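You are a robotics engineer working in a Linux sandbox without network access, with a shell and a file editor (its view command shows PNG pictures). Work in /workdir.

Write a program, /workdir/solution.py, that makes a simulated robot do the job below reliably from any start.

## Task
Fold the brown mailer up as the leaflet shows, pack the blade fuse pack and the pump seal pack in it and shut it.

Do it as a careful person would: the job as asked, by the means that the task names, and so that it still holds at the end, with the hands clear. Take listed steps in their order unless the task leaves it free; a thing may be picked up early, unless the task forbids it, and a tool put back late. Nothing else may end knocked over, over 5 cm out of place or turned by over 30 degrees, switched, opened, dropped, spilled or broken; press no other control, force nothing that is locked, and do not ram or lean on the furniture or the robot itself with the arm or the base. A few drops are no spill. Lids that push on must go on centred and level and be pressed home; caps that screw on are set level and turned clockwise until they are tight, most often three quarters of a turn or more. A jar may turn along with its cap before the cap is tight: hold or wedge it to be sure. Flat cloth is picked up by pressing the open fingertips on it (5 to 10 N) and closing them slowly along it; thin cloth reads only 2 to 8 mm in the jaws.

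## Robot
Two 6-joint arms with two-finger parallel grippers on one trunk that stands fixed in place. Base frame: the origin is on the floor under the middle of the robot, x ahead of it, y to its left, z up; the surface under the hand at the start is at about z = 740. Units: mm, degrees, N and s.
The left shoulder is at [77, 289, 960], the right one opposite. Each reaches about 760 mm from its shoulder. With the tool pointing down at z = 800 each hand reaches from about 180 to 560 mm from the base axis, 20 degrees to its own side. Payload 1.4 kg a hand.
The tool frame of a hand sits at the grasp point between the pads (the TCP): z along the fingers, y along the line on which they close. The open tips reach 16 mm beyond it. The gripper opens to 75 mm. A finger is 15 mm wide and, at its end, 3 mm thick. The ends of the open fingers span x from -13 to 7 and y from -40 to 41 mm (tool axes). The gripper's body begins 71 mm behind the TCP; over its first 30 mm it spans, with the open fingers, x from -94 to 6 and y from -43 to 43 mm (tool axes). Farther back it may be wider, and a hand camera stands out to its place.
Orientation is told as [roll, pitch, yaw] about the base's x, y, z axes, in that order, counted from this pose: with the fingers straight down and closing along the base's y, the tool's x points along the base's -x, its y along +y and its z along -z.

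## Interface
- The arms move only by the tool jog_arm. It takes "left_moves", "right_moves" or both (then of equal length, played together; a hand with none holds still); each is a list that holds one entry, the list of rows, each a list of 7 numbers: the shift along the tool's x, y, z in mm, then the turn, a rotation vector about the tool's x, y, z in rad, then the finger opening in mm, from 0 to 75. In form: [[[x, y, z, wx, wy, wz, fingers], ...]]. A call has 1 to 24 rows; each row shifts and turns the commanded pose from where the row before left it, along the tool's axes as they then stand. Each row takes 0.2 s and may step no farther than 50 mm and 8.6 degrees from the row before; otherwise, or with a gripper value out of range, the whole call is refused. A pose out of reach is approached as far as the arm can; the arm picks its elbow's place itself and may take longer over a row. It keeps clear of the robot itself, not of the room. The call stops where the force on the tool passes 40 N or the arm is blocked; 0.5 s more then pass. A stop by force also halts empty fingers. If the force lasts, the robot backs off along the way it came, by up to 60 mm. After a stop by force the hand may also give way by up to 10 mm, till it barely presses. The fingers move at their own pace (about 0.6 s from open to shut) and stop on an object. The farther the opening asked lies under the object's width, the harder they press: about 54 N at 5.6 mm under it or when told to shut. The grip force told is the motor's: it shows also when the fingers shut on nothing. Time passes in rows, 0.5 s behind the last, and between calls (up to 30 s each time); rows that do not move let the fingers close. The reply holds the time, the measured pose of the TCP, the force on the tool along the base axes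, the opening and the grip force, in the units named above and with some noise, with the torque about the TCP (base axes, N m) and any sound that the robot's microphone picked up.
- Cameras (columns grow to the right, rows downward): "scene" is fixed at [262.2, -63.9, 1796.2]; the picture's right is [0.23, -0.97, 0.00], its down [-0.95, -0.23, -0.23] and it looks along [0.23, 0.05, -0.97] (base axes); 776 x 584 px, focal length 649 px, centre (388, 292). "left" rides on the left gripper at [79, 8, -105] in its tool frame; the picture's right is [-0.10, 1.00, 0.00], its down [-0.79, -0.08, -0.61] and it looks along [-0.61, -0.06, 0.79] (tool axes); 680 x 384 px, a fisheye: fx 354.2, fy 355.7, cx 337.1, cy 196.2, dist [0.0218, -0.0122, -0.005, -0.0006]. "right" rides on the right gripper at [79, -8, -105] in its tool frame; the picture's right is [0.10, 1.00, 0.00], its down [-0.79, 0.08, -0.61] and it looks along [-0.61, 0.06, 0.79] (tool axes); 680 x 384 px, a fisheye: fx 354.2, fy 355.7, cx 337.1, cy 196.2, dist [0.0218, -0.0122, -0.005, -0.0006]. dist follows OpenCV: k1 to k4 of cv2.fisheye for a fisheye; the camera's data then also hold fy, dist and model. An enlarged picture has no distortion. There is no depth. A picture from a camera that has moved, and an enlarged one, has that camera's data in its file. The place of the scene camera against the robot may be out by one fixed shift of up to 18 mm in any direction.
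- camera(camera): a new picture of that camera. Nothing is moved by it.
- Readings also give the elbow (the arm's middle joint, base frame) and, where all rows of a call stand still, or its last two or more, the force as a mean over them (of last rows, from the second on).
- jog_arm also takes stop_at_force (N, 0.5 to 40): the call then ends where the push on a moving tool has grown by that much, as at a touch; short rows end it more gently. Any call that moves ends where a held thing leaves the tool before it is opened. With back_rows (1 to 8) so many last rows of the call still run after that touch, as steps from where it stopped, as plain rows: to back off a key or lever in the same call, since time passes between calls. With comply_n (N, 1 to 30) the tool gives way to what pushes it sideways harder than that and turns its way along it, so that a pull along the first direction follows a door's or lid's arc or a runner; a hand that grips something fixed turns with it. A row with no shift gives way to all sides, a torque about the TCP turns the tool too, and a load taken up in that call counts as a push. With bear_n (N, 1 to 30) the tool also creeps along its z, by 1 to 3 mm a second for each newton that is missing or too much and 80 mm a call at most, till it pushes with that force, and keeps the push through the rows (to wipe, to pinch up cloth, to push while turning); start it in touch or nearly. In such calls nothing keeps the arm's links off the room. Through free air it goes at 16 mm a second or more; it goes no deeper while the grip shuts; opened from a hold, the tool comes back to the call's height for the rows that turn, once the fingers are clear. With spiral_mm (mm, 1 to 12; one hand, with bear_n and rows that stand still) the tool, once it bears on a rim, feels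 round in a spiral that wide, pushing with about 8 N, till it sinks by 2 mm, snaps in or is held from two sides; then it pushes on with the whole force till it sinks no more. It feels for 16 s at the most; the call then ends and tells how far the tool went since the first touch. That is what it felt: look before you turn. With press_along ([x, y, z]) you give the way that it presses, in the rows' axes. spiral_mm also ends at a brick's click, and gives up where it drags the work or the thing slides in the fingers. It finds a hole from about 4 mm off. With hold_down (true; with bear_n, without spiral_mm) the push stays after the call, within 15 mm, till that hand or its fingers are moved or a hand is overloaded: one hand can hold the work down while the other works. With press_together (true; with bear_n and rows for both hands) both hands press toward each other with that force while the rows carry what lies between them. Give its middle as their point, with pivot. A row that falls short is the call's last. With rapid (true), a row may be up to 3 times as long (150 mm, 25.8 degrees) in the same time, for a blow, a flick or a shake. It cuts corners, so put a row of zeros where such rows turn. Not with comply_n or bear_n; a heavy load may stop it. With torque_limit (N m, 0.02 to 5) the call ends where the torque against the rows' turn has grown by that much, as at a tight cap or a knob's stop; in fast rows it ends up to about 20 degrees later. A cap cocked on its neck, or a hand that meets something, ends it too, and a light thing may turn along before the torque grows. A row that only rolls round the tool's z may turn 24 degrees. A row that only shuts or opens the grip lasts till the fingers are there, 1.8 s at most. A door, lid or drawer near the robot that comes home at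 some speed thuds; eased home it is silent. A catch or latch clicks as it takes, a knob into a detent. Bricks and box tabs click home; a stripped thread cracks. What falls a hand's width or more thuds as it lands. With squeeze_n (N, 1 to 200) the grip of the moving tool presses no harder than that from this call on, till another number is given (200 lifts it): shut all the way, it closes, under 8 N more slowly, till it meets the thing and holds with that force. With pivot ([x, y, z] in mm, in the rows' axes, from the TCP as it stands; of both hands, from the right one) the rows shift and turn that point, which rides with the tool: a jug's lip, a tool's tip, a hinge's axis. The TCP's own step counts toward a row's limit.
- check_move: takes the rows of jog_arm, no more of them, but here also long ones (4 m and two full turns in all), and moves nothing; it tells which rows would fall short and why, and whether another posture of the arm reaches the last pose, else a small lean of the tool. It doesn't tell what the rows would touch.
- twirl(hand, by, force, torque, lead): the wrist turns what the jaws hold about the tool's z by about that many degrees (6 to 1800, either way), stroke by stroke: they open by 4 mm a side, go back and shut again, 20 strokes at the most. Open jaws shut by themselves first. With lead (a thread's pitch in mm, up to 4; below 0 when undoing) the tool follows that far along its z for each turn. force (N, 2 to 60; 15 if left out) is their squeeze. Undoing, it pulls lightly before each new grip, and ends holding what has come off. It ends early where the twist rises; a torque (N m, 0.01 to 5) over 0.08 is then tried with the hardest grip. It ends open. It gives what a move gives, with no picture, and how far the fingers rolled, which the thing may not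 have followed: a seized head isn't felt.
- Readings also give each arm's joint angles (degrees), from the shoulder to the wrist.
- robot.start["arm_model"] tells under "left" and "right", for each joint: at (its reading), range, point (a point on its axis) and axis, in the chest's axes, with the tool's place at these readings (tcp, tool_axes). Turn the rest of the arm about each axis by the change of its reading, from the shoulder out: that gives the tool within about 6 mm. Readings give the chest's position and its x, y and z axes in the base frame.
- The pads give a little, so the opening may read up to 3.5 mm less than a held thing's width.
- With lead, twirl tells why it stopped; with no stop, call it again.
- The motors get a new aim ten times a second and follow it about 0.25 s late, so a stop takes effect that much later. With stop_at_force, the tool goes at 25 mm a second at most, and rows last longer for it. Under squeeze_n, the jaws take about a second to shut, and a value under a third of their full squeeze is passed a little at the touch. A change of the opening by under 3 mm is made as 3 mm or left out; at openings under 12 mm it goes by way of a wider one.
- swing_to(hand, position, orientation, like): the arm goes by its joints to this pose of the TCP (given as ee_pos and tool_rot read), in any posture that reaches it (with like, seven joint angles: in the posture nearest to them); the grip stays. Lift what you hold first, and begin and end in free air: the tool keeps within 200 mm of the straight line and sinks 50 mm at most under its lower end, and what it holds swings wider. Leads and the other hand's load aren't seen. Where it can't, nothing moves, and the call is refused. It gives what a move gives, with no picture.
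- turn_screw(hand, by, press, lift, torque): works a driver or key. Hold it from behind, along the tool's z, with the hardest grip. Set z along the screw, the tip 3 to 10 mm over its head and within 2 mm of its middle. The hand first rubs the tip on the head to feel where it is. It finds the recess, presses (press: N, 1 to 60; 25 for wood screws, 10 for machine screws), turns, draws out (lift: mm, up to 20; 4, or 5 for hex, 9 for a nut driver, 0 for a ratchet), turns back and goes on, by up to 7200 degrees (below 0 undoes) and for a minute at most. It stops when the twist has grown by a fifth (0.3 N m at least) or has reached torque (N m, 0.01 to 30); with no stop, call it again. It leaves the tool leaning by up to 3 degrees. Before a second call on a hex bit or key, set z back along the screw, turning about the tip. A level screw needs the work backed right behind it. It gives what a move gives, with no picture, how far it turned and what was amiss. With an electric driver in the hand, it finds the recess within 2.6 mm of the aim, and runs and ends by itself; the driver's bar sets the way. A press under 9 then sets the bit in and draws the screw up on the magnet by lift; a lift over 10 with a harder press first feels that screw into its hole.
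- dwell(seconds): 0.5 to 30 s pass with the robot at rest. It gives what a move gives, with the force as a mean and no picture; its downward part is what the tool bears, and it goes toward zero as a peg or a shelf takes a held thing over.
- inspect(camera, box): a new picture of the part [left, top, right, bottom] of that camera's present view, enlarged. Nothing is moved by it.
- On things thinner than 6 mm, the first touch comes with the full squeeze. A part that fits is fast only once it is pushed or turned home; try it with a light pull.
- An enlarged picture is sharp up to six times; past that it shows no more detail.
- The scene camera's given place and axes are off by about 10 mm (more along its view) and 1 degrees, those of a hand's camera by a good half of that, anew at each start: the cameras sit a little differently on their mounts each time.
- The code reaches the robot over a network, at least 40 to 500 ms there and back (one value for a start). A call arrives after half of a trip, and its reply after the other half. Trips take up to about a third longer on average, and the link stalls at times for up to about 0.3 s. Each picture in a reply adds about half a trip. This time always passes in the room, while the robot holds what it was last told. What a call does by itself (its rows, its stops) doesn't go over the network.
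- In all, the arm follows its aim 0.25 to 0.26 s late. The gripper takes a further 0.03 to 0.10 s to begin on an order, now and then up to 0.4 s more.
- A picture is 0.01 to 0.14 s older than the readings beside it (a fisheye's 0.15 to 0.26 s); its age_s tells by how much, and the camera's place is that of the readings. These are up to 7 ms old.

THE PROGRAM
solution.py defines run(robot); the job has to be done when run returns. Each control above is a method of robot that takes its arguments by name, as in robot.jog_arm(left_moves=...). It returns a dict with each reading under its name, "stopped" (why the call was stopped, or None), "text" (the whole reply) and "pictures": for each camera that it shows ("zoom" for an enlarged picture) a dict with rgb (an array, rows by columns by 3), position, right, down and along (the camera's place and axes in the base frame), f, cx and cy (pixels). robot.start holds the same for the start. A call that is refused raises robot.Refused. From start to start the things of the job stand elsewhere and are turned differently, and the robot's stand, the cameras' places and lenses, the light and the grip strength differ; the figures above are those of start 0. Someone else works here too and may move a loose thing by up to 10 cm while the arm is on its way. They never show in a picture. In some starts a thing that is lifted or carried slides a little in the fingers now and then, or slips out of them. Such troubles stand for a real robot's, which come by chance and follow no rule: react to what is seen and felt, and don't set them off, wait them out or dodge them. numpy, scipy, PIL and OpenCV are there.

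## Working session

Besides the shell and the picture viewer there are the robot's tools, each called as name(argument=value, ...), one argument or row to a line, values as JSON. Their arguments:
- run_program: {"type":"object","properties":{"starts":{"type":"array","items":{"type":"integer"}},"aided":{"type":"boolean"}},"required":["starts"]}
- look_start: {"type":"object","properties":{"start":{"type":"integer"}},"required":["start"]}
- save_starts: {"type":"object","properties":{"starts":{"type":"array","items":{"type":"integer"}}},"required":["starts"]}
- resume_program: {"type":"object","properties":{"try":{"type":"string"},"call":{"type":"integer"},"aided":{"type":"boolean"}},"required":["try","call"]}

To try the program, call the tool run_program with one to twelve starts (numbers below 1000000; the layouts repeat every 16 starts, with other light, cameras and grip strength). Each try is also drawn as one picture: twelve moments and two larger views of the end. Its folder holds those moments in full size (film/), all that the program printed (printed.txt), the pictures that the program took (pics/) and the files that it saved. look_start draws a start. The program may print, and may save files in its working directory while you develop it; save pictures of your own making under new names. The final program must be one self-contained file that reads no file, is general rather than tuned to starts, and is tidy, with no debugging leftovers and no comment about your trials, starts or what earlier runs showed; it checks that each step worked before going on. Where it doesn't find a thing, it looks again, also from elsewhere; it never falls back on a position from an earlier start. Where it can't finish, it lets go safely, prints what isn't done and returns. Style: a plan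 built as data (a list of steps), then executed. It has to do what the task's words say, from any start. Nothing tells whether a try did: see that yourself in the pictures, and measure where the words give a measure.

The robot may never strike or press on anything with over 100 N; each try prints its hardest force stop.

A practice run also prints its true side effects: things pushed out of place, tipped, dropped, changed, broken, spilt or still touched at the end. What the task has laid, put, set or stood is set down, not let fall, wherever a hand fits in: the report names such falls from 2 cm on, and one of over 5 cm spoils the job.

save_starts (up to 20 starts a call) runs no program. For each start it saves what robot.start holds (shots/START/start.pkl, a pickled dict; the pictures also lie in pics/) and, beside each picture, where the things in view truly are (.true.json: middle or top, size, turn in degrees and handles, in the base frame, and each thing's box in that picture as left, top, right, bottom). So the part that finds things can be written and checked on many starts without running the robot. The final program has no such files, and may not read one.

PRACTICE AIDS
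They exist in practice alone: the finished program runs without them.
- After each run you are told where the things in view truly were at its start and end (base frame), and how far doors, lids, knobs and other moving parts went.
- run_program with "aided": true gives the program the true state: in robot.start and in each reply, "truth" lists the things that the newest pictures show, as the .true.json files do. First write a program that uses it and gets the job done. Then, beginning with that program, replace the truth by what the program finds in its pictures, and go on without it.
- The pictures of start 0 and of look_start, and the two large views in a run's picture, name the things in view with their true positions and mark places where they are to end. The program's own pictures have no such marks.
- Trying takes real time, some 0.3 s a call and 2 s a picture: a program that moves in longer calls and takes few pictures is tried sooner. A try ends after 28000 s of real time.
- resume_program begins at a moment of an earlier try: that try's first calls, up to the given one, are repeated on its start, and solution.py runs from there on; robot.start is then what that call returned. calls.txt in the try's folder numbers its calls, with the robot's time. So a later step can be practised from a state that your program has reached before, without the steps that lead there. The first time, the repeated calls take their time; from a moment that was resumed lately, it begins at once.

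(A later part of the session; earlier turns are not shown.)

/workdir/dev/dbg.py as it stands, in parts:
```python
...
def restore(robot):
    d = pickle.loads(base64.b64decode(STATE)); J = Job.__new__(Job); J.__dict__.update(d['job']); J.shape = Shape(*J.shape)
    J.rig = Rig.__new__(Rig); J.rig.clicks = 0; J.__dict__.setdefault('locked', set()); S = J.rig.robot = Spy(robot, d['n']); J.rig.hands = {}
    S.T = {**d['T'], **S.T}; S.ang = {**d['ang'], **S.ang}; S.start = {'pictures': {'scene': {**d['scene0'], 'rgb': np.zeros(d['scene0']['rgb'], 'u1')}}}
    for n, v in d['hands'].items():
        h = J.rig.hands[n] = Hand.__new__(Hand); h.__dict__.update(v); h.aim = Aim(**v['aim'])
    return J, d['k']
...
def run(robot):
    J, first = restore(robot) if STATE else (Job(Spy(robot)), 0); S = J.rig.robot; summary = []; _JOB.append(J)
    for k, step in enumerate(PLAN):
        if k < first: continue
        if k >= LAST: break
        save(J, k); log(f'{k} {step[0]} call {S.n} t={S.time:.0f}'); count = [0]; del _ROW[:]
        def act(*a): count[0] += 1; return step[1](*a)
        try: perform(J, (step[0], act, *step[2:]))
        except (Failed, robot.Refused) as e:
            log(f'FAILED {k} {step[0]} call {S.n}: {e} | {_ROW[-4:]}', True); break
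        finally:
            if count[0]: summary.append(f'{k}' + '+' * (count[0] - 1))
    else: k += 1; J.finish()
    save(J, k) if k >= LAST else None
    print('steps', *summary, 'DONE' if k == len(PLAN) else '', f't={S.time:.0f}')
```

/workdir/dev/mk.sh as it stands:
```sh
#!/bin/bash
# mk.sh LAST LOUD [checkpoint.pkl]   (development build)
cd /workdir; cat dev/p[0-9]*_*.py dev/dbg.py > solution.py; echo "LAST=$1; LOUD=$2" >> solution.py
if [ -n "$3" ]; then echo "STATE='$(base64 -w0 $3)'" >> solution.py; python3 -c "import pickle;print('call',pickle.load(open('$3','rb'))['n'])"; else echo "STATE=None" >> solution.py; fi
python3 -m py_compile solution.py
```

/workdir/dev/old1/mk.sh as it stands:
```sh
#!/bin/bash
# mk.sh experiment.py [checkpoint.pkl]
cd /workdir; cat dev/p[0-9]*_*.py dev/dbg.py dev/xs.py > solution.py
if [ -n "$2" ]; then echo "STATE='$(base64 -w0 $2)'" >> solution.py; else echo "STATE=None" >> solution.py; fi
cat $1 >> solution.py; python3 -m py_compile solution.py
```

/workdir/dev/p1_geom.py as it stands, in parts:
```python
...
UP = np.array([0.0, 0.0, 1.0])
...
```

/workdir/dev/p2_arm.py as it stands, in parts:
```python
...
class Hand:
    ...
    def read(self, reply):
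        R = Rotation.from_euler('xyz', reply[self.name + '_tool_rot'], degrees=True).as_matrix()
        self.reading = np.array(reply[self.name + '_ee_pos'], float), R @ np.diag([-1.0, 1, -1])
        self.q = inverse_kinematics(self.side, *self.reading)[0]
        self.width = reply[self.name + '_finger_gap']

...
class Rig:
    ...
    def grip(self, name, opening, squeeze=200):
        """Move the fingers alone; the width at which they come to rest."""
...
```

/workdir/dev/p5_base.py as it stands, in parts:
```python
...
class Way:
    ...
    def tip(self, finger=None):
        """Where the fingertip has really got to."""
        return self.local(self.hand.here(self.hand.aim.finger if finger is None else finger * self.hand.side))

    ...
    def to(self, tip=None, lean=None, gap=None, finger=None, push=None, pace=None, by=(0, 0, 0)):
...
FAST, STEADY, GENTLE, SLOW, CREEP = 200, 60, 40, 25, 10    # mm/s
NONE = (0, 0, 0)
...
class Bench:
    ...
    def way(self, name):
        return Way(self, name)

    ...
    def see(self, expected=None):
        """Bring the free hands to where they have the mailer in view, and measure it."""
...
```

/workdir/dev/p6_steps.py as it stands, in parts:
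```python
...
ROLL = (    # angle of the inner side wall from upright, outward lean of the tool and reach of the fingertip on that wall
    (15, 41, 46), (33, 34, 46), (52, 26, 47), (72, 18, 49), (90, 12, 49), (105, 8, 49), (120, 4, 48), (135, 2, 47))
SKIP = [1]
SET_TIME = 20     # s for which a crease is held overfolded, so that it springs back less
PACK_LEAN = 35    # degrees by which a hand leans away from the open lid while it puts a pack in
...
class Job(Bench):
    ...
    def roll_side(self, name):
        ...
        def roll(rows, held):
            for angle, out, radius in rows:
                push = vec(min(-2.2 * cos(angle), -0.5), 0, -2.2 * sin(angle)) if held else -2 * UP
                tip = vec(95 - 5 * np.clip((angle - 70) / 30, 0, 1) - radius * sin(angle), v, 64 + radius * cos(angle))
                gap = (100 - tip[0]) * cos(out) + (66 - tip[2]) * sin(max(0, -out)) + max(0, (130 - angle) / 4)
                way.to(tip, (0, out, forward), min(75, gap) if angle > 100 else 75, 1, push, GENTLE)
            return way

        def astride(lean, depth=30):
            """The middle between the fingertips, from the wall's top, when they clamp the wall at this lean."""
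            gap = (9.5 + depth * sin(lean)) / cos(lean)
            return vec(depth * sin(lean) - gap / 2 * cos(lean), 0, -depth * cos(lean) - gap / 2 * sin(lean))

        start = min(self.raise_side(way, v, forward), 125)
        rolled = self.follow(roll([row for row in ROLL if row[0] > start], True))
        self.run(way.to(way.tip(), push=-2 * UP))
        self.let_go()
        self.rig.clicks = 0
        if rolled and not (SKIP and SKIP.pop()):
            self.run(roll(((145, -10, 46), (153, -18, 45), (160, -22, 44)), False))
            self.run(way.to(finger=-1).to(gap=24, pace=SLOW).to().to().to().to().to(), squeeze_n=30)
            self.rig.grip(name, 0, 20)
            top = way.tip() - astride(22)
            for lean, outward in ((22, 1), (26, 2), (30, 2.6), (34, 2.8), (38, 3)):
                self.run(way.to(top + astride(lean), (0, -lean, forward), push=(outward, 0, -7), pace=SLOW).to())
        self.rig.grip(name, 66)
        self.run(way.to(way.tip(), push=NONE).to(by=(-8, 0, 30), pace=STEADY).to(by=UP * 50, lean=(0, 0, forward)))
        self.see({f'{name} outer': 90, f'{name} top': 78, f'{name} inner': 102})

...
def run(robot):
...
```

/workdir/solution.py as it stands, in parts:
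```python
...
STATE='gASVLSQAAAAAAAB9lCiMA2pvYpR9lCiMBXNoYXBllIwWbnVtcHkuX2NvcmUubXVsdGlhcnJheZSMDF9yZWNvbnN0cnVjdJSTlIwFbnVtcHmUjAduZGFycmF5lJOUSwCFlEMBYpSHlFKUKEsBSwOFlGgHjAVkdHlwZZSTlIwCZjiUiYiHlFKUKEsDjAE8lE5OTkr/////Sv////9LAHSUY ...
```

```bash
cd /workdir; cut -c1-220 runs/069_start12/log.txt | grep -v '!!' | head -80; echo; cut -c1-220 runs/066_start12/log.txt | grep -v '!!' | head -90
```

```text
18 roll the right side wall in call 348 t=685
      .349 release l[14 12 123] e[-10  9  7] p[-0 0 0] g32 | eFR=86 eFL=92 oR=54 F=85 eBL=87 eBR=91 B=81 lid=7 | 371 -11 -87
      .350 see l[197 -30 135] e[2 -0 -0] p[-0 0 0] g32 | oR=23 | 371 -11 -87
   #353 374,-12,-88 d3,-1,-1 q0.89/414 F=86 B=81 lid=6 eFL=92 eBL=88 eFR=85 eBR=91 oR=21(23)
      .354 hold l[52 -57 44] e[0 -0 -5] p[-0 0 0] g36 |  | 371 -11 -87
      .356 hold l[55 -59 40] e[2 -1 -3] p[-0  0 -19] g3 | F=90 | 371 -10 -87
   #358 374,-11,-87 d3,-1,0 q0.91/275 F=91 eBL=92(87)
      .360 raise_side r[169 -23 83] e[-0 -1 -2] p[-0.4 0  0.3] g74 | oR=49 tR=5 iR=4 | 371 -10 -87
      .361 raise_side r[148 -25 99] e[-2 -3 0] p[-0.7 -0  0.4] g74 | oR=62 | 371 -10 -87
      .362 raise_side r[124 -21 109] e[-1 1 1] p[-0.6 0.2 0.2] g74 | eFR=88 oR=75 | 371 -10 -87
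      .363 raise_side r[100 -24 112] e[-2 -2 0] p[-0.5 0.2 -0.1] g74 | oR=87 | 371 -10 -87
      .364 roll_side r[78 -23 114] e[-5 -1 5] p[-2.1 -0 -0.6] g74 | eFR=90 oR=90 tR=14 iR=12 | 371 -10 -87
      .365 roll_side r[65 -23 107] e[-4 -1 4] p[-1.4 0.1 -1.7] g75 | tR=29 | 371 -10 -87
      .366 roll_side r[54 -23 92] e[-4 -1 -1] p[-0.5 0.2 -2.6] g75 | tR=50 iR=14 | 371 -10 -87
      .367 roll_side r[48 -23 76] e[-0 -1 -3] p[0.5 0.3 -2.8] g75 | tR=66 iR=18 eBR=92 | 371 -10 -87
      .368 roll_side r[48 -23 59] e[5 -1 -5] p[0.7 0.4 -2.7] g75 | tR=74 iR=32 | 371 -10 -87
      .369 roll_side r[44 -22 49] e[1 -0 -2] p[0.3 0.4 -2.2] g63 | tR=78 iR=37 eBR=96 | 371 -10 -87
      .370 roll_side r[46 -22 39] e[-3 0 -1] p[0.2 0.5 -1.8] g54 | tR=80 iR=46 eBR=92 | 371 -10 -87
      .371 roll_side r[56 -20 30] e[-1 2 -0] p[0.4 0.4 -1.3] g43 | iR=60 | 371 -10 -87
      .372 roll_side r[56 -22 27] e[0 -2 -4] p[0 0 -2] g43 | iR=62 | 371 -10 -87
      .373 let_go l[52 -57 42] e[-3 1 2] p[-0 0 0] g3 |  | 371 -10 -87
      .375 let_go l[171 -58 135] e[1 12 5] p[-0 0 0] g36 | eFL=88 oR=89 F=86 eBR=90 | 371 -10 -87
      .377 roll_side r[67 -26 104] e[-4 1 1] p[0 0 0] g66 | eFR=86 tL=2 oR=68 tR=60 iR=51 eBR=87 | 367 -10 -86 tilt17
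      .378 see l[194 -32 132] e[-1 -2 -3] p[-0 0 0] g36 r[196 -25 134] e[1 5 -1] p[0 0 0] g67 | oR=46 B=68 | 315 -148 -24 tilt37
   #382 BAD 374,-11,-87 d59,137,-63 tilt37 q0.04/17 F=91(84) B=79(68) eFL=94(88) eBL=92(86) oR=21(46) tR=3(59) iR=3(51)
      .383 see l[225 -40 182] e[0 -0 2] p[-0 0 0] g36 r[225 -39 184] e[0 1 4] p[0 0 0] g67 | oR=33 tR=59 F=84 | 316 -176 -30 tilt48
   #387 BAD 374,-11,-87 d58,165,-57 tilt48 q0.00/0 F=91(84) B=79(68) eFL=94(88) eBL=92(86) oR=21(33) tR=3(58) iR=3(51)
      .388 see l[264 -1 161] e[-1 -1 -4] p[-0 0 0] g36 r[266 -4 163] e[1 -4 -2] p[0 0 0] g67 | oR=41 | 341 -215 -25 tilt39
   #392 BAD 374,-11,-87 d33,204,-62 tilt39 q0.03/10 F=91(84) B=79(68) eFL=94(88) eBL=92(86) oR=21(41) tR=3(58) iR=3(52)
FAILED 18 roll the right side wall in call 392: the mailer does not look as it should | ['F=91 eBL=92(87)', 'F=91(84) B=79(68) eFL=94(88) eBL=92(86) oR=21(46) tR=3(59) iR=3(51)', 'F=91(84) B=79(68) eFL=94(88) eBL=92(86) 

18 roll the right side wall in call 348 t=685
      .350 raise_side r[169 -23 83] e[0 -1 -3] p[-0.4 0  0.3] g75 | eFR=86 eFL=92 oR=48 tR=5 F=85 iR=4 eBL=87 eBR=91 B=81 lid=7 | 371 -11 -87
      .351 raise_side r[147 -24 98] e[-3 -2 -0] p[-0.7 -0  0.4] g75 | oR=62 | 371 -11 -87
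      .352 raise_side r[123 -22 108] e[-2 -0 -1] p[-0.5 0.2 0.2] g75 | oR=75 | 371 -11 -87
      .353 raise_side r[100 -23 112] e[-2 -1 1] p[-0.4 0.2 0.1] g75 | eFR=89 oR=87 | 371 -11 -87
      .354 roll_side r[78 -24 113] e[-5 -2 5] p[-2.1 -0 -0.6] g75 | eFR=91 oR=90 tR=14 iR=12 | 371 -11 -87
      .355 roll_side r[66 -24 106] e[-4 -2 3] p[-1.4 0.1 -1.6] g75 | tR=29 | 371 -11 -87
      .356 roll_side r[55 -24 91] e[-3 -2 -2] p[-0.5 0.3 -2.4] g75 | tR=50 | 371 -11 -87
      .357 roll_side r[49 -24 76] e[1 -2 -3] p[0.4 0.5 -2.7] g75 | tR=64 iR=20 | 371 -11 -87
      .358 roll_side r[47 -24 60] e[5 -2 -4] p[0.5 0.6 -2.5] g75 | tR=67 iR=37 | 371 -11 -87
      .359 roll_side r[42 -21 50] e[-0 1 -1] p[0.1 0.8 -2 ] g63 | tR=72 iR=41 | 371 -11 -87
      .360 roll_side r[45 -20 40] e[-3 2 -0] p[0.1 0.7 -1.7] g54 | tR=78 iR=46 B=83 | 371 -11 -87
      .361 roll_side r[56 -20 30] e[-1 2 -1] p[0.4 0.6 -1.4] g44 | tR=84 iR=56 | 371 -11 -87
      .362 roll_side r[55 -20 28] e[-0 0 -1] p[0 0 -2] g44 |  | 371 -11 -87
      .363 roll_side l[200 -3 131] e[0 7 1] p[-0 0 0] g32 | tR=86 | 371 -11 -87
      .364 roll_side r[67 -24 20] e[-8 -2 -2] p[0 0 -2] g36 | oR=89 tR=73 iR=94 | 368 -3 -89
  >>#365 stopped in row 6 (right hand): the held thing left the tool; the commanded pose is now the measured one
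      .367 roll_side r[106 -25 33] e[-6 -0 -5] p[0 0 -2] g25 | iR=105 | 371 -7 -90
      .371 roll_side r[83 -20 115] e[1 3 4] p[0 0 0] g60 |  | 372 -7 -89
      .372 see l[197 -34 122] e[2 -4 -13] p[-0 0 0] g0 r[196 -33 134] e[1 -3 -1] p[0 0 0] g0 |  | 372 -7 -89
   #375 375,-8,-90 d3,-1,-1 q0.86/365 F=86 B=82 lid=7 eFL=91 eBL=88 eFR=85(90) eBR=91 oR=89 tR=77(73) iR=101(106)
19 lock the right side wall call 375 t=725
      .376 lock_side r[92 -6 74] e[-3 -1 5] p[0 0 0] g44 | tR=77 iR=102 | 372 -7 -89
  >>#377 heard: click, click
      .377 lock_side r[89 -10 70] e[-2 -4 -2] p[0  0 -27] g43 | tR=85 F=88 iR=95 | 372 -7 -89
      .378 release r[86 -5 134] e[-3 5 4] p[0 0 0] g44 | tR=87 iR=93 | 372 -7 -89
      .379 see r[197 -32 133] e[2 -2 -2] p[0 0 0] g0 |  | 372 -7 -89
   #382 375,-8,-90 d3,-1,-1 q0.90/360 B=87 eFR=90 oR=90 tR=90(87) iR=90(93)
20 lift the left side call 382 t=738
      .383 press r[19 6 10] e[-6 0 10] p[0 0 0] g29 | B=88 | 377 -2 -90
      .384 press r[23 -1 5] e[4 -7 -3] p[0  0 -24] g28 |  | 377 -3 -90
   #386 381,-5,-90 d4,-2,0 q0.97/249 eFL=87(91)
      .387 release r[22  1 119] e[-4 8 9] p[0 0 0] g28 |  | 376 -3 -90
      .388 see l[197 -35 122] e[2 -5 -13] p[-0 0 0] g0 r[200 -32 134] e[5 -2 -1] p[0 0 0] g0 |  | 376 -3 -90
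   #391 379,-4,-90 d3,-1,-0 q0.91/351
      .392 press r[21 6 10] e[-4 0 10] p[0 0 0] g28 |  | 381 2 -90
      .393 press r[25 -1 4] e[4 -7 -3] p[0  0 -24] g28 |  | 381 2 -90
   #395 385,-0,-91 d4,-2,-1 q0.95/234 eBL=84(86)
      .396 release r[24  1 119] e[-5 8 10] p[0 0 0] g28 |  | 380 1 -91
      .397 see r[198 -30 130] e[3 0 -5] p[0 0 0] g0 |  | 380 1 -91
   #400 383,1,-91 d3,-0,-0 q0.87/341
      .401 press r[20 6 10] e[-5 -0 10] p[0 0 0] g28 |  | 385 7 -91
  >>#402 stopped in row 6 (right hand): the arm was blocked (hand on something outside); the commanded pose is now the measured one
      .403 press STOP r[19 5 10] e[0 0 0] p[0 0 0] g28 |  | 385 7 -91
   #405 388,5,-91 d3,-2,-0 q0.96/250
FAILED 20 lift the left side call 405: the right hand gets no hold on the floor | ['', 'eBL=84(86)', '', '']
```

```bash
cd /workdir; nproc; free -g
```

```text
2
               total        used        free      shared  buff/cache   available
Mem:               3           0           3           0           0           3
Swap:              0           0           0
```

```bash
cd /workdir; python3 - <<'E'
import re
p='dev/p6_steps.py'; s=open(p).read()
s=s.replace("SKIP = [1]\n","")
old=s[s.index("        if rolled and not (SKIP and SKIP.pop()):"):s.index("        self.see({f'{name} outer': 90, f'{name} top': 78")]
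new='''        if rolled:
            self.run(roll(((145, -10, 46), (153, -18, 45), (160, -22, 44)), False))
            self.run(way.to(finger=-1).to(gap=24, pace=SLOW).to().to().to().to().to(), squeeze_n=30)
            self.rig.grip(name, 0, 20)
            top = way.tip() - astride(22)
            for lean, outward in ((22, 1), (26, 2), (30, 2.6), (34, 2.8), (38, 3)):
                self.run(way.to(top + astride(lean), (0, -lean, forward), push=(outward, 0, -7), pace=SLOW).to())
            self.rig.grip(name, 66)
        else:
            reached = np.degrees(np.arctan2(92 - way.tip()[0], way.tip()[2] - 64))
            self.run(roll([row for row in ROLL[::-1] if 45 < row[0] < reached], False))
        self.run(way.to(way.tip(), push=NONE).to(by=(-8, 0, 30), pace=STEADY).to(by=UP * 50, lean=(0, 0, forward)))
'''
s=s.replace(old,new)
open(p,'w').write(s)
p='dev/dbg.py'; s=open(p).read()
s=s.replace("J, first = restore(robot) if STATE else","J, first = restore(robot) if STATE and robot.start['time'] > 5 else")
open(p,'w').write(s)
E
dev/mk.sh 99 0 runs/062_start12/ck_18.pkl
```

```text
call 348
```

resume_program(
  try="062_start12",
  call=348,
  aided=true,
)

```text
start 12: the program ran to its end; ended at 1056 s after 266 calls; force stops 0; side effects: none; picture: runs/070_start12/film.png
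truly, at the start (base frame, mm): brown mailer middle [423.0, -52.0, 741.0], turned -79.0 degrees; blade fuse pack middle [403.0, 315.0, 749.0], turned -10.0 degrees; brown mailer inside top [427.0, -51.0, 743.0], turned -79.0 degrees; pump seal pack middle [416.0, -358.0, 749.0], turned -89.0 degrees; brown mailer right front ear middle [360.0, -186.0, 741.0], turned to -0.0 degrees (shut 90.0, open 0.0); brown mailer left front ear middle [316.0, 50.0, 741.0], turned to -0.0 degrees (shut 90.0, open 0.0); brown mailer left wall top middle [393.0, 110.0, 741.0], turned to 0.0 degrees (shut 90.0, open 0.0); brown mailer left outer wall middle [399.0, 76.0, 741.0], turned to -0.0 degrees (shut 90.0, open 0.0); brown mailer left inner wall middle [386.0, 144.0, 741.0], turned to 0.0 degrees (shut 90.0, open 0.0); brown mailer right outer wall middle [447.0, -180.0, 741.0], turned to -0.0 degrees (shut 90.0, open 0.0); brown mailer right wall top middle [454.0, -214.0, 741.0], turned to 0.0 degrees (shut 90.0, open 0.0); brown mailer front wall middle [337.0, -68.0, 741.0], turned to 0.0 degrees (shut 90.0, open 0.0); brown mailer right inner wall middle [460.0, -248.0, 741.0], turned to 0.0 degrees (shut 90.0, open 0.0); brown mailer left back ear middle [486.0, 82.0, 741.0], turned to 0.0 degrees (shut 90.0, open 0.0); brown mailer right back ear middle [531.0, -154.0, 741.0], turned to 0.0 degrees (shut 90.0, open 0.0); brown mailer back wall middle [510.0, -35.0, 741.0], turned to -0.0 degrees (shut 90.0, open 0.0)
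truly, at the end (base frame, mm): brown mailer middle [379.0, -25.0, 741.0], turned -86.0 degrees; blade fuse pack middle [381.0, 8.0, 752.0], turned 4.0 degrees; brown mailer inside top [383.0, -24.0, 743.0], turned -86.0 degrees; pump seal pack middle [416.0, -358.0, 749.0], turned -89.0 degrees; brown mailer left lid wing middle [424.0, 89.0, 860.0], turned to 0.3 degrees (shut 90.0, open 0.0); brown mailer right lid wing middle [439.0, -131.0, 860.0], turned to 1.3 degrees (shut 90.0, open 0.0); brown mailer right wall top middle [386.0, -120.0, 805.0], turned to 85.6 degrees (shut 90.0, open 0.0); brown mailer left wall top middle [373.0, 70.0, 804.0], turned to 93.3 degrees (shut 90.0, open 0.0); brown mailer right front ear middle [354.0, -122.0, 772.0], turned to 89.5 degrees (shut 90.0, open 0.0); brown mailer right outer wall middle [386.0, -123.0, 773.0], turned to 89.6 degrees (shut 90.0, open 0.0); brown mailer left outer wall middle [372.0, 74.0, 773.0], turned to 89.6 degrees (shut 90.0, open 0.0); brown mailer left front ear middle [341.0, 68.0, 772.0], turned to 89.5 degrees (shut 90.0, open 0.0); brown mailer right inner wall middle [385.0, -116.0, 774.0], turned to 93.8 degrees (shut 90.0, open 0.0); brown mailer left inner wall middle [373.0, 66.0, 773.0], turned to 86.0 degrees (shut 90.0, open 0.0); brown mailer right back ear middle [417.0, -117.0, 772.0], turned to 89.5 degrees (shut 90.0, open 0.0); brown mailer left back ear middle [404.0, 72.0, 772.0], turned to 89.5 degrees (shut 90.0, open 0.0)
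truly, parts that move: brown mailer right front ear turns from 90 (shut) to 0 (open) degrees: -0 at the start, -0 to 90.1 on the way, 89.5 at the end; brown mailer left front ear turns from 90 (shut) to 0 (open) degrees: -0 at the start, -0 to 91.7 on the way, 89.5 at the end; brown mailer left wall top turns from 90 (shut) to 0 (open) degrees: 0 at the start, -0.3 to 99.5 on the way, 93.3 at the end; brown mailer left outer wall turns from 90 (shut) to 0 (open) degrees: -0 at the start, -0 to 90.4 on the way, 89.6 at the end; brown mailer left inner wall turns from 90 (shut) to 0 (open) degrees: 0 at the start, 0 to 110.3 on the way, 86 at the end; brown mailer right outer wall turns from 90 (shut) to 0 (open) degrees: -0 at the start, -0 to 90.4 on the way, 89.6 at the end; brown mailer right wall top turns from 90 (shut) to 0 (open) degrees: 0 at the start, 0 to 85.6 on the way, 85.6 at the end; brown mailer front wall turns from 90 (shut) to 0 (open) degrees: 0 at the start, 0 to 90.1 on the way, 89.7 at the end
FAILED 24 pack the pump seal pack call 614: could not pack the pump seal pack | ['', '', '', '']
steps 18 19 20+ 21 22 23 24+++++  t=1055
```

```bash
cd /workdir; ls runs | tail -2
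```

```text
069_start12
070_start12
```

```bash
cd /workdir; cut -c1-200 runs/070_start12/log.txt | grep -v '!!' | sed -n 18,150p
```

```text
      .370 roll_side r[46 -21 39] e[-2 1 -1] p[0.1 0.6 -1.9] g54 | iR=48 eBR=93 | 370 -11 -87
      .371 roll_side r[56 -21 29] e[-1 1 -2] p[0.3 0.5 -1.5] g43 | iR=64 | 370 -11 -87
      .372 roll_side r[56 -22 26] e[0 -2 -3] p[0 0 -2] g43 | iR=66 | 370 -11 -87
      .373 let_go l[51 -56 42] e[-3 1 2] p[-0 0 0] g3 | eBR=92 | 370 -11 -87
      .375 let_go l[170 -59 135] e[0 11 5] p[-0 0 0] g36 | eFL=90 oR=89 F=86 eBR=90 | 370 -11 -87
      .376 roll_side r[70 -27 18] e[-5 -5 -4] p[0 0 -2] g40 | iR=89 | 369 -8 -89
  >>#377 stopped in row 6 (right hand): the held thing left the tool; the commanded pose is now the measured one
      .379 roll_side r[107 -27 31] e[-5 -2 -6] p[0 0 0] g23 | oR=90 tR=69 iR=111 | 372 -8 -89
      .382 roll_side r[87 -24 28] e[-7 1 -4] p[1 0 -7] g21 |  | 376 0 -90
      .383 roll_side r[82 -24 27] e[-13  0 -3] p[2 0 -7] g22 |  | 378 5 -91
      .384 roll_side r[81 -24 27] e[-15  0 -3] p[2.6 0 -7 ] g25 |  | 378 7 -92
      .385 roll_side r[81 -25 27] e[-16 -1 -2] p[2.8 -0 -7 ] g29 | tR=71 iR=109 | 378 8 -92
      .386 roll_side r[82 -26 27] e[-16 -2 -1] p[3 -0 -7] g32 |  | 377 8 -93
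      .388 roll_side r[89 -24 112] e[4 2 3] p[0 0 0] g66 |  | 377 7 -92
      .389 see l[196 -34 128] e[1 -4 -7] p[-0 0 0] g36 r[194 -31 135] e[-1 -1 -0] p[0 0 0] g66 |  | 377 7 -92
   #392 381,5,-93 d4,-2,-1 q0.86/393 F=87 eBL=97(86) eFR=76(90) oR=89 tR=84(71) iR=85(108)
19 lock the right side wall call 392 t=747
      .393 lock_side r[90 -7 73] e[-4 -2 4] p[0 0 0] g44 | tR=73 iR=106 B=83 | 377 7 -92
  >>#394 heard: click, click
      .394 lock_side r[87 -11 66] e[-3 -4 -5] p[0  0 -26] g44 | tR=85 F=88 iR=95 | 377 6 -92
      .395 release r[84 -7 132] e[-3 4 6] p[0 0 0] g44 | iR=94 | 376 5 -92
      .396 see l[198 -33 128] e[3 -3 -7] p[-0 0 0] g36 r[199 -32 133] e[4 -2 -2] p[0 0 0] g44 |  | 376 5 -92
   #399 380,4,-93 d4,-1,-1 q0.89/387 B=87 eFL=88 eBL=96(86) eFR=90 oR=90 tR=90(86) iR=90(94)
20 lift the left side call 399 t=760
      .400 hold r[54 -58 48] e[2 -2 -1] p[0 0 0] g36 | B=88 | 376 5 -92
      .402 hold r[54 -59 45] e[0 -1 -3] p[0  0 -19] g3 |  | 376 5 -92
   #404 380,4,-93 d4,-1,-1 q0.90/263 eBL=88
      .405 catch l[242 -14  0] e[6 -8 1] p[-0 0 0] g50 |  | 376 5 -92
      .406 catch l[240 -14  0] e[10 -8 2] p[-3 0 0] g50 | F=89 | 376 5 -92
      .407 catch l[239 -14  0] e[9 -8 2] p[-6 0 0] g50 |  | 376 5 -92
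      .408 catch l[238 -14  0] e[-1 -0 0] p[-3.3 0  0 ] g50 |  | 376 5 -92
      .409 catch l[237 -15  1] e[-2 -1 -2] p[-3.3 -0 -0 ] g50 |  | 376 5 -92
      .410 catch l[235 -17  2] e[-4 -3 -4] p[-3.3 0 -0 ] g50 |  | 376 5 -92
      .411 catch l[230 -18  9] e[-8 -4 -6] p[-3.3 -0 -0.1] g50 |  | 376 5 -92
      .412 catch l[231 -19  3] e[-8 -5 -5] p[-3.3 0 -0.1] g50 |  | 376 5 -92
      .413 catch l[252 -22  4] e[4 -8 -4] p[-0 0 0] g50 |  | 376 5 -92
      .414 catch l[241 -14  0] e[5 -8 1] p[-0 0 0] g50 |  | 376 5 -92
      .415 catch l[240 -14  1] e[10 -8 2] p[-3 0 0] g50 |  | 376 5 -92
      .416 catch l[230 -11  1] e[1 -5 2] p[-6 0 0] g50 |  | 376 5 -92
      .417 catch l[229 -12  1] e[-1 -1 -0] p[-3.3 0  0 ] g50 |  | 376 5 -92
      .418 catch l[229 -13  1] e[-1 -1 -3] p[-3.3 -0 -0 ] g50 |  | 376 5 -92
      .419 lift_side l[230 -13  3] e[0 -2 -5] p[-3.5 0 -0.1] g50 |  | 376 5 -92
      .420 lift_side l[159 -13 95] e[-1 -2 -4] p[-0.8 -0  0.4] g50 |  | 376 5 -92
      .421 lift_side l[253 -8 109] e[4 4 -1] p[-0 0 0] g50 |  | 376 5 -92
      .422 see l[198 -31 131] e[3 -1 -4] p[-0 0 0] g50 |  | 376 5 -92
   #424 379,3,-93 d3,-2,-1 q0.89/271 eBL=83 oL=0
      .425 catch l[242 -13  0] e[6 -7 1] p[-0 0 0] g50 |  | 376 5 -92
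      .426 catch l[240 -13  0] e[11 -7 2] p[-3 -0 0] g50 |  | 376 5 -92
      .427 catch l[230 -12  1] e[1 -6 2] p[-6 -0 0] g50 |  | 376 5 -92
      .428 catch l[229 -13  1] e[-1 -1 0] p[-3.3 0  0 ] g50 |  | 376 5 -92
      .429 catch l[229 -12  1] e[-1 -1 -2] p[-3.3 -0 -0 ] g50 |  | 376 5 -92
      .430 catch l[229 -13  2] e[-1 -1 -4] p[-3.3 0 -0 ] g50 |  | 376 5 -92
      .431 catch l[230 -12 10] e[0 -1 -4] p[-3.3 -0 -0.1] g50 | tL=2 oL=4 iL=2 | 376 5 -92
      .432 catch l[229 -12  2] e[-1 -1 -6] p[-3.3 0 -0.1] g50 | oL=0 | 376 5 -92
      .433 catch l[243 -21  2] e[4 -9 -6] p[-0 0 0] g50 |  | 376 5 -92
      .434 catch l[241 -13  0] e[6 -7 1] p[-0 0 0] g50 |  | 376 5 -92
      .435 catch l[240 -12  1] e[11 -6 2] p[-3 -0 0] g50 |  | 376 5 -92
      .436 catch l[230 -10  0] e[0 -4 2] p[-6 -0 0] g50 |  | 376 5 -92
      .437 catch l[229 -11  1] e[-1 -0 0] p[-3.3 0  0 ] g50 |  | 376 5 -92
      .438 catch l[229 -11  2] e[-1 -1 -2] p[-3.3 -0 -0 ] g50 |  | 376 5 -92
      .439 lift_side l[228 -13  4] e[-2 -3 -3] p[-3.5 -0 -0.1] g50 | oL=2 | 376 5 -92
      .440 lift_side l[162 -13 92] e[2 -3 -6] p[-0.8 -0  0.4] g50 | tL=8 oL=50 iL=7 | 376 5 -92
      .441 lift_side l[253 -9 109] e[4 2 -1] p[-0 0 0] g50 | tL=1 iL=1 | 376 5 -92
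      .442 see l[198 -34 131] e[3 -4 -4] p[-0 0 0] g50 |  | 376 5 -92
   #444 379,4,-93 d3,-1,-1 q0.87/274 oL=20
21 roll the left side wall in call 444 t=843
      .446 raise_side l[173 -27 78] e[4 -5 -8] p[-0.4 -0  0.3] g74 | tL=5 oL=45 iL=5 | 376 6 -92
      .447 raise_side l[153 -29 93] e[3 -7 -5] p[-0.7 -0  0.4] g74 | oL=59 | 376 6 -92
      .448 raise_side l[127 -26 105] e[2 -4 -3] p[-1  0.7 0.7] g74 | oL=74 | 376 6 -92
      .449 raise_side l[104 -22 112] e[2 -0 1] p[-1.3 1  0.8] g74 | oL=86 eBL=89 | 376 6 -92
      .450 roll_side l[83 -26 108] e[-0 -4 -1] p[-2.1 0 -0.6] g74 | tL=14 oL=90 iL=12 | 376 6 -92
      .451 roll_side l[70 -26 100] e[-0 -4 -3] p[-1.8 0.4 -1.1] g74 | tL=33 | 376 6 -92
      .452 roll_side l[58 -26 87] e[0 -4 -6] p[-1.3 0.7 -1.4] g74 | tL=54 | 376 6 -92
      .453 roll_side l[50 -24 73] e[2 -2 -6] p[-0.7 1 -1.2] g74 | tL=74 | 376 6 -92
      .454 roll_side l[42 -20 61] e[-1 2 -3] p[-0.7 1.2 -0.7] g74 | tL=88 iL=10 | 376 6 -92
      .455 roll_side l[40 -19 49] e[-2 3 -2] p[-0.6 1 -0.4] g63 | tL=99 | 376 6 -92
      .456 roll_side l[48 -18 39] e[-1 4 -1] p[-0.4 0.7 -0 ] g54 | iL=22 | 376 6 -92
      .457 roll_side l[57 -17 31] e[1 5 0] p[-0.3 0.3 0.4] g43 | iL=37 | 376 5 -92
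      .458 roll_side l[58 -17 26] e[0 0 -5] p[-0 0 -2] g43 | iL=41 | 376 5 -92
      .459 let_go r[52 -57 47] e[-0 1 1] p[0 0 0] g3 |  | 376 6 -92
      .461 let_go r[169 -61 133] e[-1 9 3] p[0 0 0] g36 |  | 376 7 -92
      .462 roll_side l[60 -25 20] e[-15 -3 -2] p[-0 0 -2] g38 | eFL=92 tL=95 iL=66 eBL=91 lid=5 | 372 -6 -90 tilt2
  >>#463 stopped in row 7 (left hand): the held thing left the tool; the commanded pose is now the measured one
      .465 roll_side l[101 -28 28] e[-10 -3 -10] p[-0 0 0] g24 | tL=69 iL=108 | 373 -5 -89
      .468 roll_side l[81 -24 24] e[-9 2 -3] p[1 -0 -7] g20 | tL=75 iL=106 | 378 -14 -89
  >>#469 heard: click, click
      .469 roll_side l[73 -23 24] e[-17  2 -2] p[2 -0 -7] g22 | tL=80 iL=101 | 380 -22 -88
      .470 roll_side l[72 -24 24] e[-20  2 -2] p[2.6 -0 -7 ] g25 |  | 381 -25 -87
      .471 roll_side l[73 -24 24] e[-20  1 -2] p[2.8 -0 -7 ] g29 |  | 380 -25 -86
      .472 roll_side l[73 -26 24] e[-20 -0 -1] p[3 0 -7] g32 |  | 379 -25 -86
      .474 roll_side l[82 -25 110] e[4 -0 3] p[-0 0 0] g66 | eFL=90 iL=98 eBL=90 | 379 -25 -86
      .475 see l[196 -32 133] e[1 -2 -2] p[-0 0 0] g66 r[196 -37 125] e[1 -7 -10] p[0 0 0] g36 |  | 379 -25 -86
   #478 383,-25,-87 d4,-0,-1 q0.88/340 eBL=79(90) oL=90 tL=76(81) iL=101(98)
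22 lock the left side wall call 478 t=894
      .479 lock_side l[92 -7 73] e[-3 -2 4] p[-0 0 0] g44 |  | 379 -25 -86
      .480 lock_side l[93 -11 71] e[1 -4 0] p[-0  0 -26] g43 | tL=94 iL=86 | 379 -25 -86
      .481 release l[89 -7 134] e[-4 4 3] p[-0 0 0] g44 |  | 379 -25 -86
      .482 see l[198 -30 136] e[3 0 1] p[-0 0 0] g44 r[195 -37 126] e[0 -7 -9] p[0 0 0] g36 |  | 379 -25 -86
   #485 383,-26,-87 d4,-1,-1 q0.91/341 eBL=90 oL=90 tL=90(93) iL=90(86)
23 pack the blade fuse pack call 485 t=907
      .492 locate l[462 -78 198] e[1 -3 -2] p[-0 0 0] g75 r[395 -134 198] e[-3 -8 -2] p[0 0 0] g75 |  | 379 -25 -86
      .494 pick l[405 97 129] e[-2 -9 -6] p[-0 0 0] g75 |  | 379 -25 -86
      .495 pick l[408 58 69] e[-1 -3 -2] p[-0 0 0] g75 |  | 379 -25 -86
      .497 pick l[409 82 36] e[1 -1 -2] p[-0 0 0] g75 |  | 379 -25 -86
      .499 pick l[408 103  3] e[1 -1 -2] p[-0 0 0] g75 |  | 379 -25 -86
      .502 pick l[406 106 22] e[-0 1 2] p[-0 0 0] g47 |  | 379 -25 -86
      .505 pack l[31 -5 91] e[-1 -1 -1] p[-0 0 0] g47 |  | 379 -25 -86
      .507 pack l[34 4 20] e[2 -2 -2] p[-0 0 0] g47 |  | 379 -25 -86
      .508 pack l[33 5 10] e[1 -1 4] p[-0 0 0] g47 |  | 379 -25 -86
      .510 pack l[94 -23 133] e[2 1 3] p[-0 0 0] g55 | B=89 | 379 -25 -86
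      .511 see l[196 -31 133] e[1 -1 -2] p[-0 0 0] g55 r[197 -38 125] e[2 -8 -10] p[0 0 0] g75 |  | 379 -25 -86
   #514 383,-26,-87 d4,-1,-1 q0.93/376
24 pack the pump seal pack call 515 t=945
      .522 locate l[460 -77 199] e[-1 -2 -1] p[-0 0 0] g75 r[395 -133 197] e[-2 -6 -3] p[0 0 0] g75 |  | 379 -25 -86
      .524 pick r[332  8 126] e[-2 -7 -9] p[0 0 0] g75 |  | 379 -25 -86
      .525 pick r[288 11 59] e[0 -7 -11] p[0 0 0] g75 |  | 379 -25 -86
      .528 see l[195 -29 133] e[0 1 -2] p[-0 0 0] g75 r[196 -36 127] e[1 -6 -8] p[0 0 0] g75 |  | 379 -25 -86
   #531 383,-26,-86 d4,-1,-0 q0.93/380
      .538 locate l[461 -77 200] e[0 -3 -0] p[-0 0 0] g75 r[395 -135 197] e[-2 -8 -3] p[0 0 0] g75 |  | 379 -25 -86
      .540 pick r[332  9 127] e[-2 -5 -8] p[0 0 0] g75 |  | 379 -25 -86
      .541 pick r[289 10 59] e[1 -8 -11] p[0 0 0] g75 |  | 379 -25 -86
      .544 see l[196 -28 135] e[1 2 -0] p[-0 0 0] g75 r[197 -36 127] e[2 -6 -8] p[0 0 0] g75 |  | 379 -25 -86
   #547 382,-26,-86 d3,-1,-0 q0.94/383
      .554 locate l[462 -76 198] e[1 -2 -2] p[-0 0 0] g75 r[394 -135 197] e[-3 -8 -3] p[0 0 0] g75 |  | 379 -25 -86
      .556 pick r[332  8 126] e[-2 -7 -9] p[0 0 0] g75 |  | 379 -25 -86
      .557 pick r[289  9 61] e[1 -8 -9] p[0 0 0] g75 |  | 379 -25 -86
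      .560 see l[195 -29 134] e[0 1 -1] p[-0 0 0] g75 r[196 -36 128] e[1 -6 -7] p[0 0 0] g75 |  | 379 -25 -86
   #563 383,-26,-86 d4,-1,-0 q0.93/382
      .570 locate l[461 -77 198] e[0 -3 -2] p[-0 0 0] g75 r[394 -135 196] e[-3 -8 -4] p[0 0 0] g75 |  | 379 -25 -86
      .572 pick r[333  7 126] e[-1 -7 -9] p[0 0 0] g75 |  | 379 -25 -86
      .573 pick r[288  9 60] e[-0 -8 -10] p[0 0 0] g75 |  | 379 -25 -86
      .576 see l[195 -30 134] e[-0 0 -1] p[-0 0 0] g75 r[195 -35 126] e[0 -5 -9] p[0 0 0] g75 |  | 379 -25 -86
   #579 383,-26,-87 d4,-1,-1 q0.94/380
```

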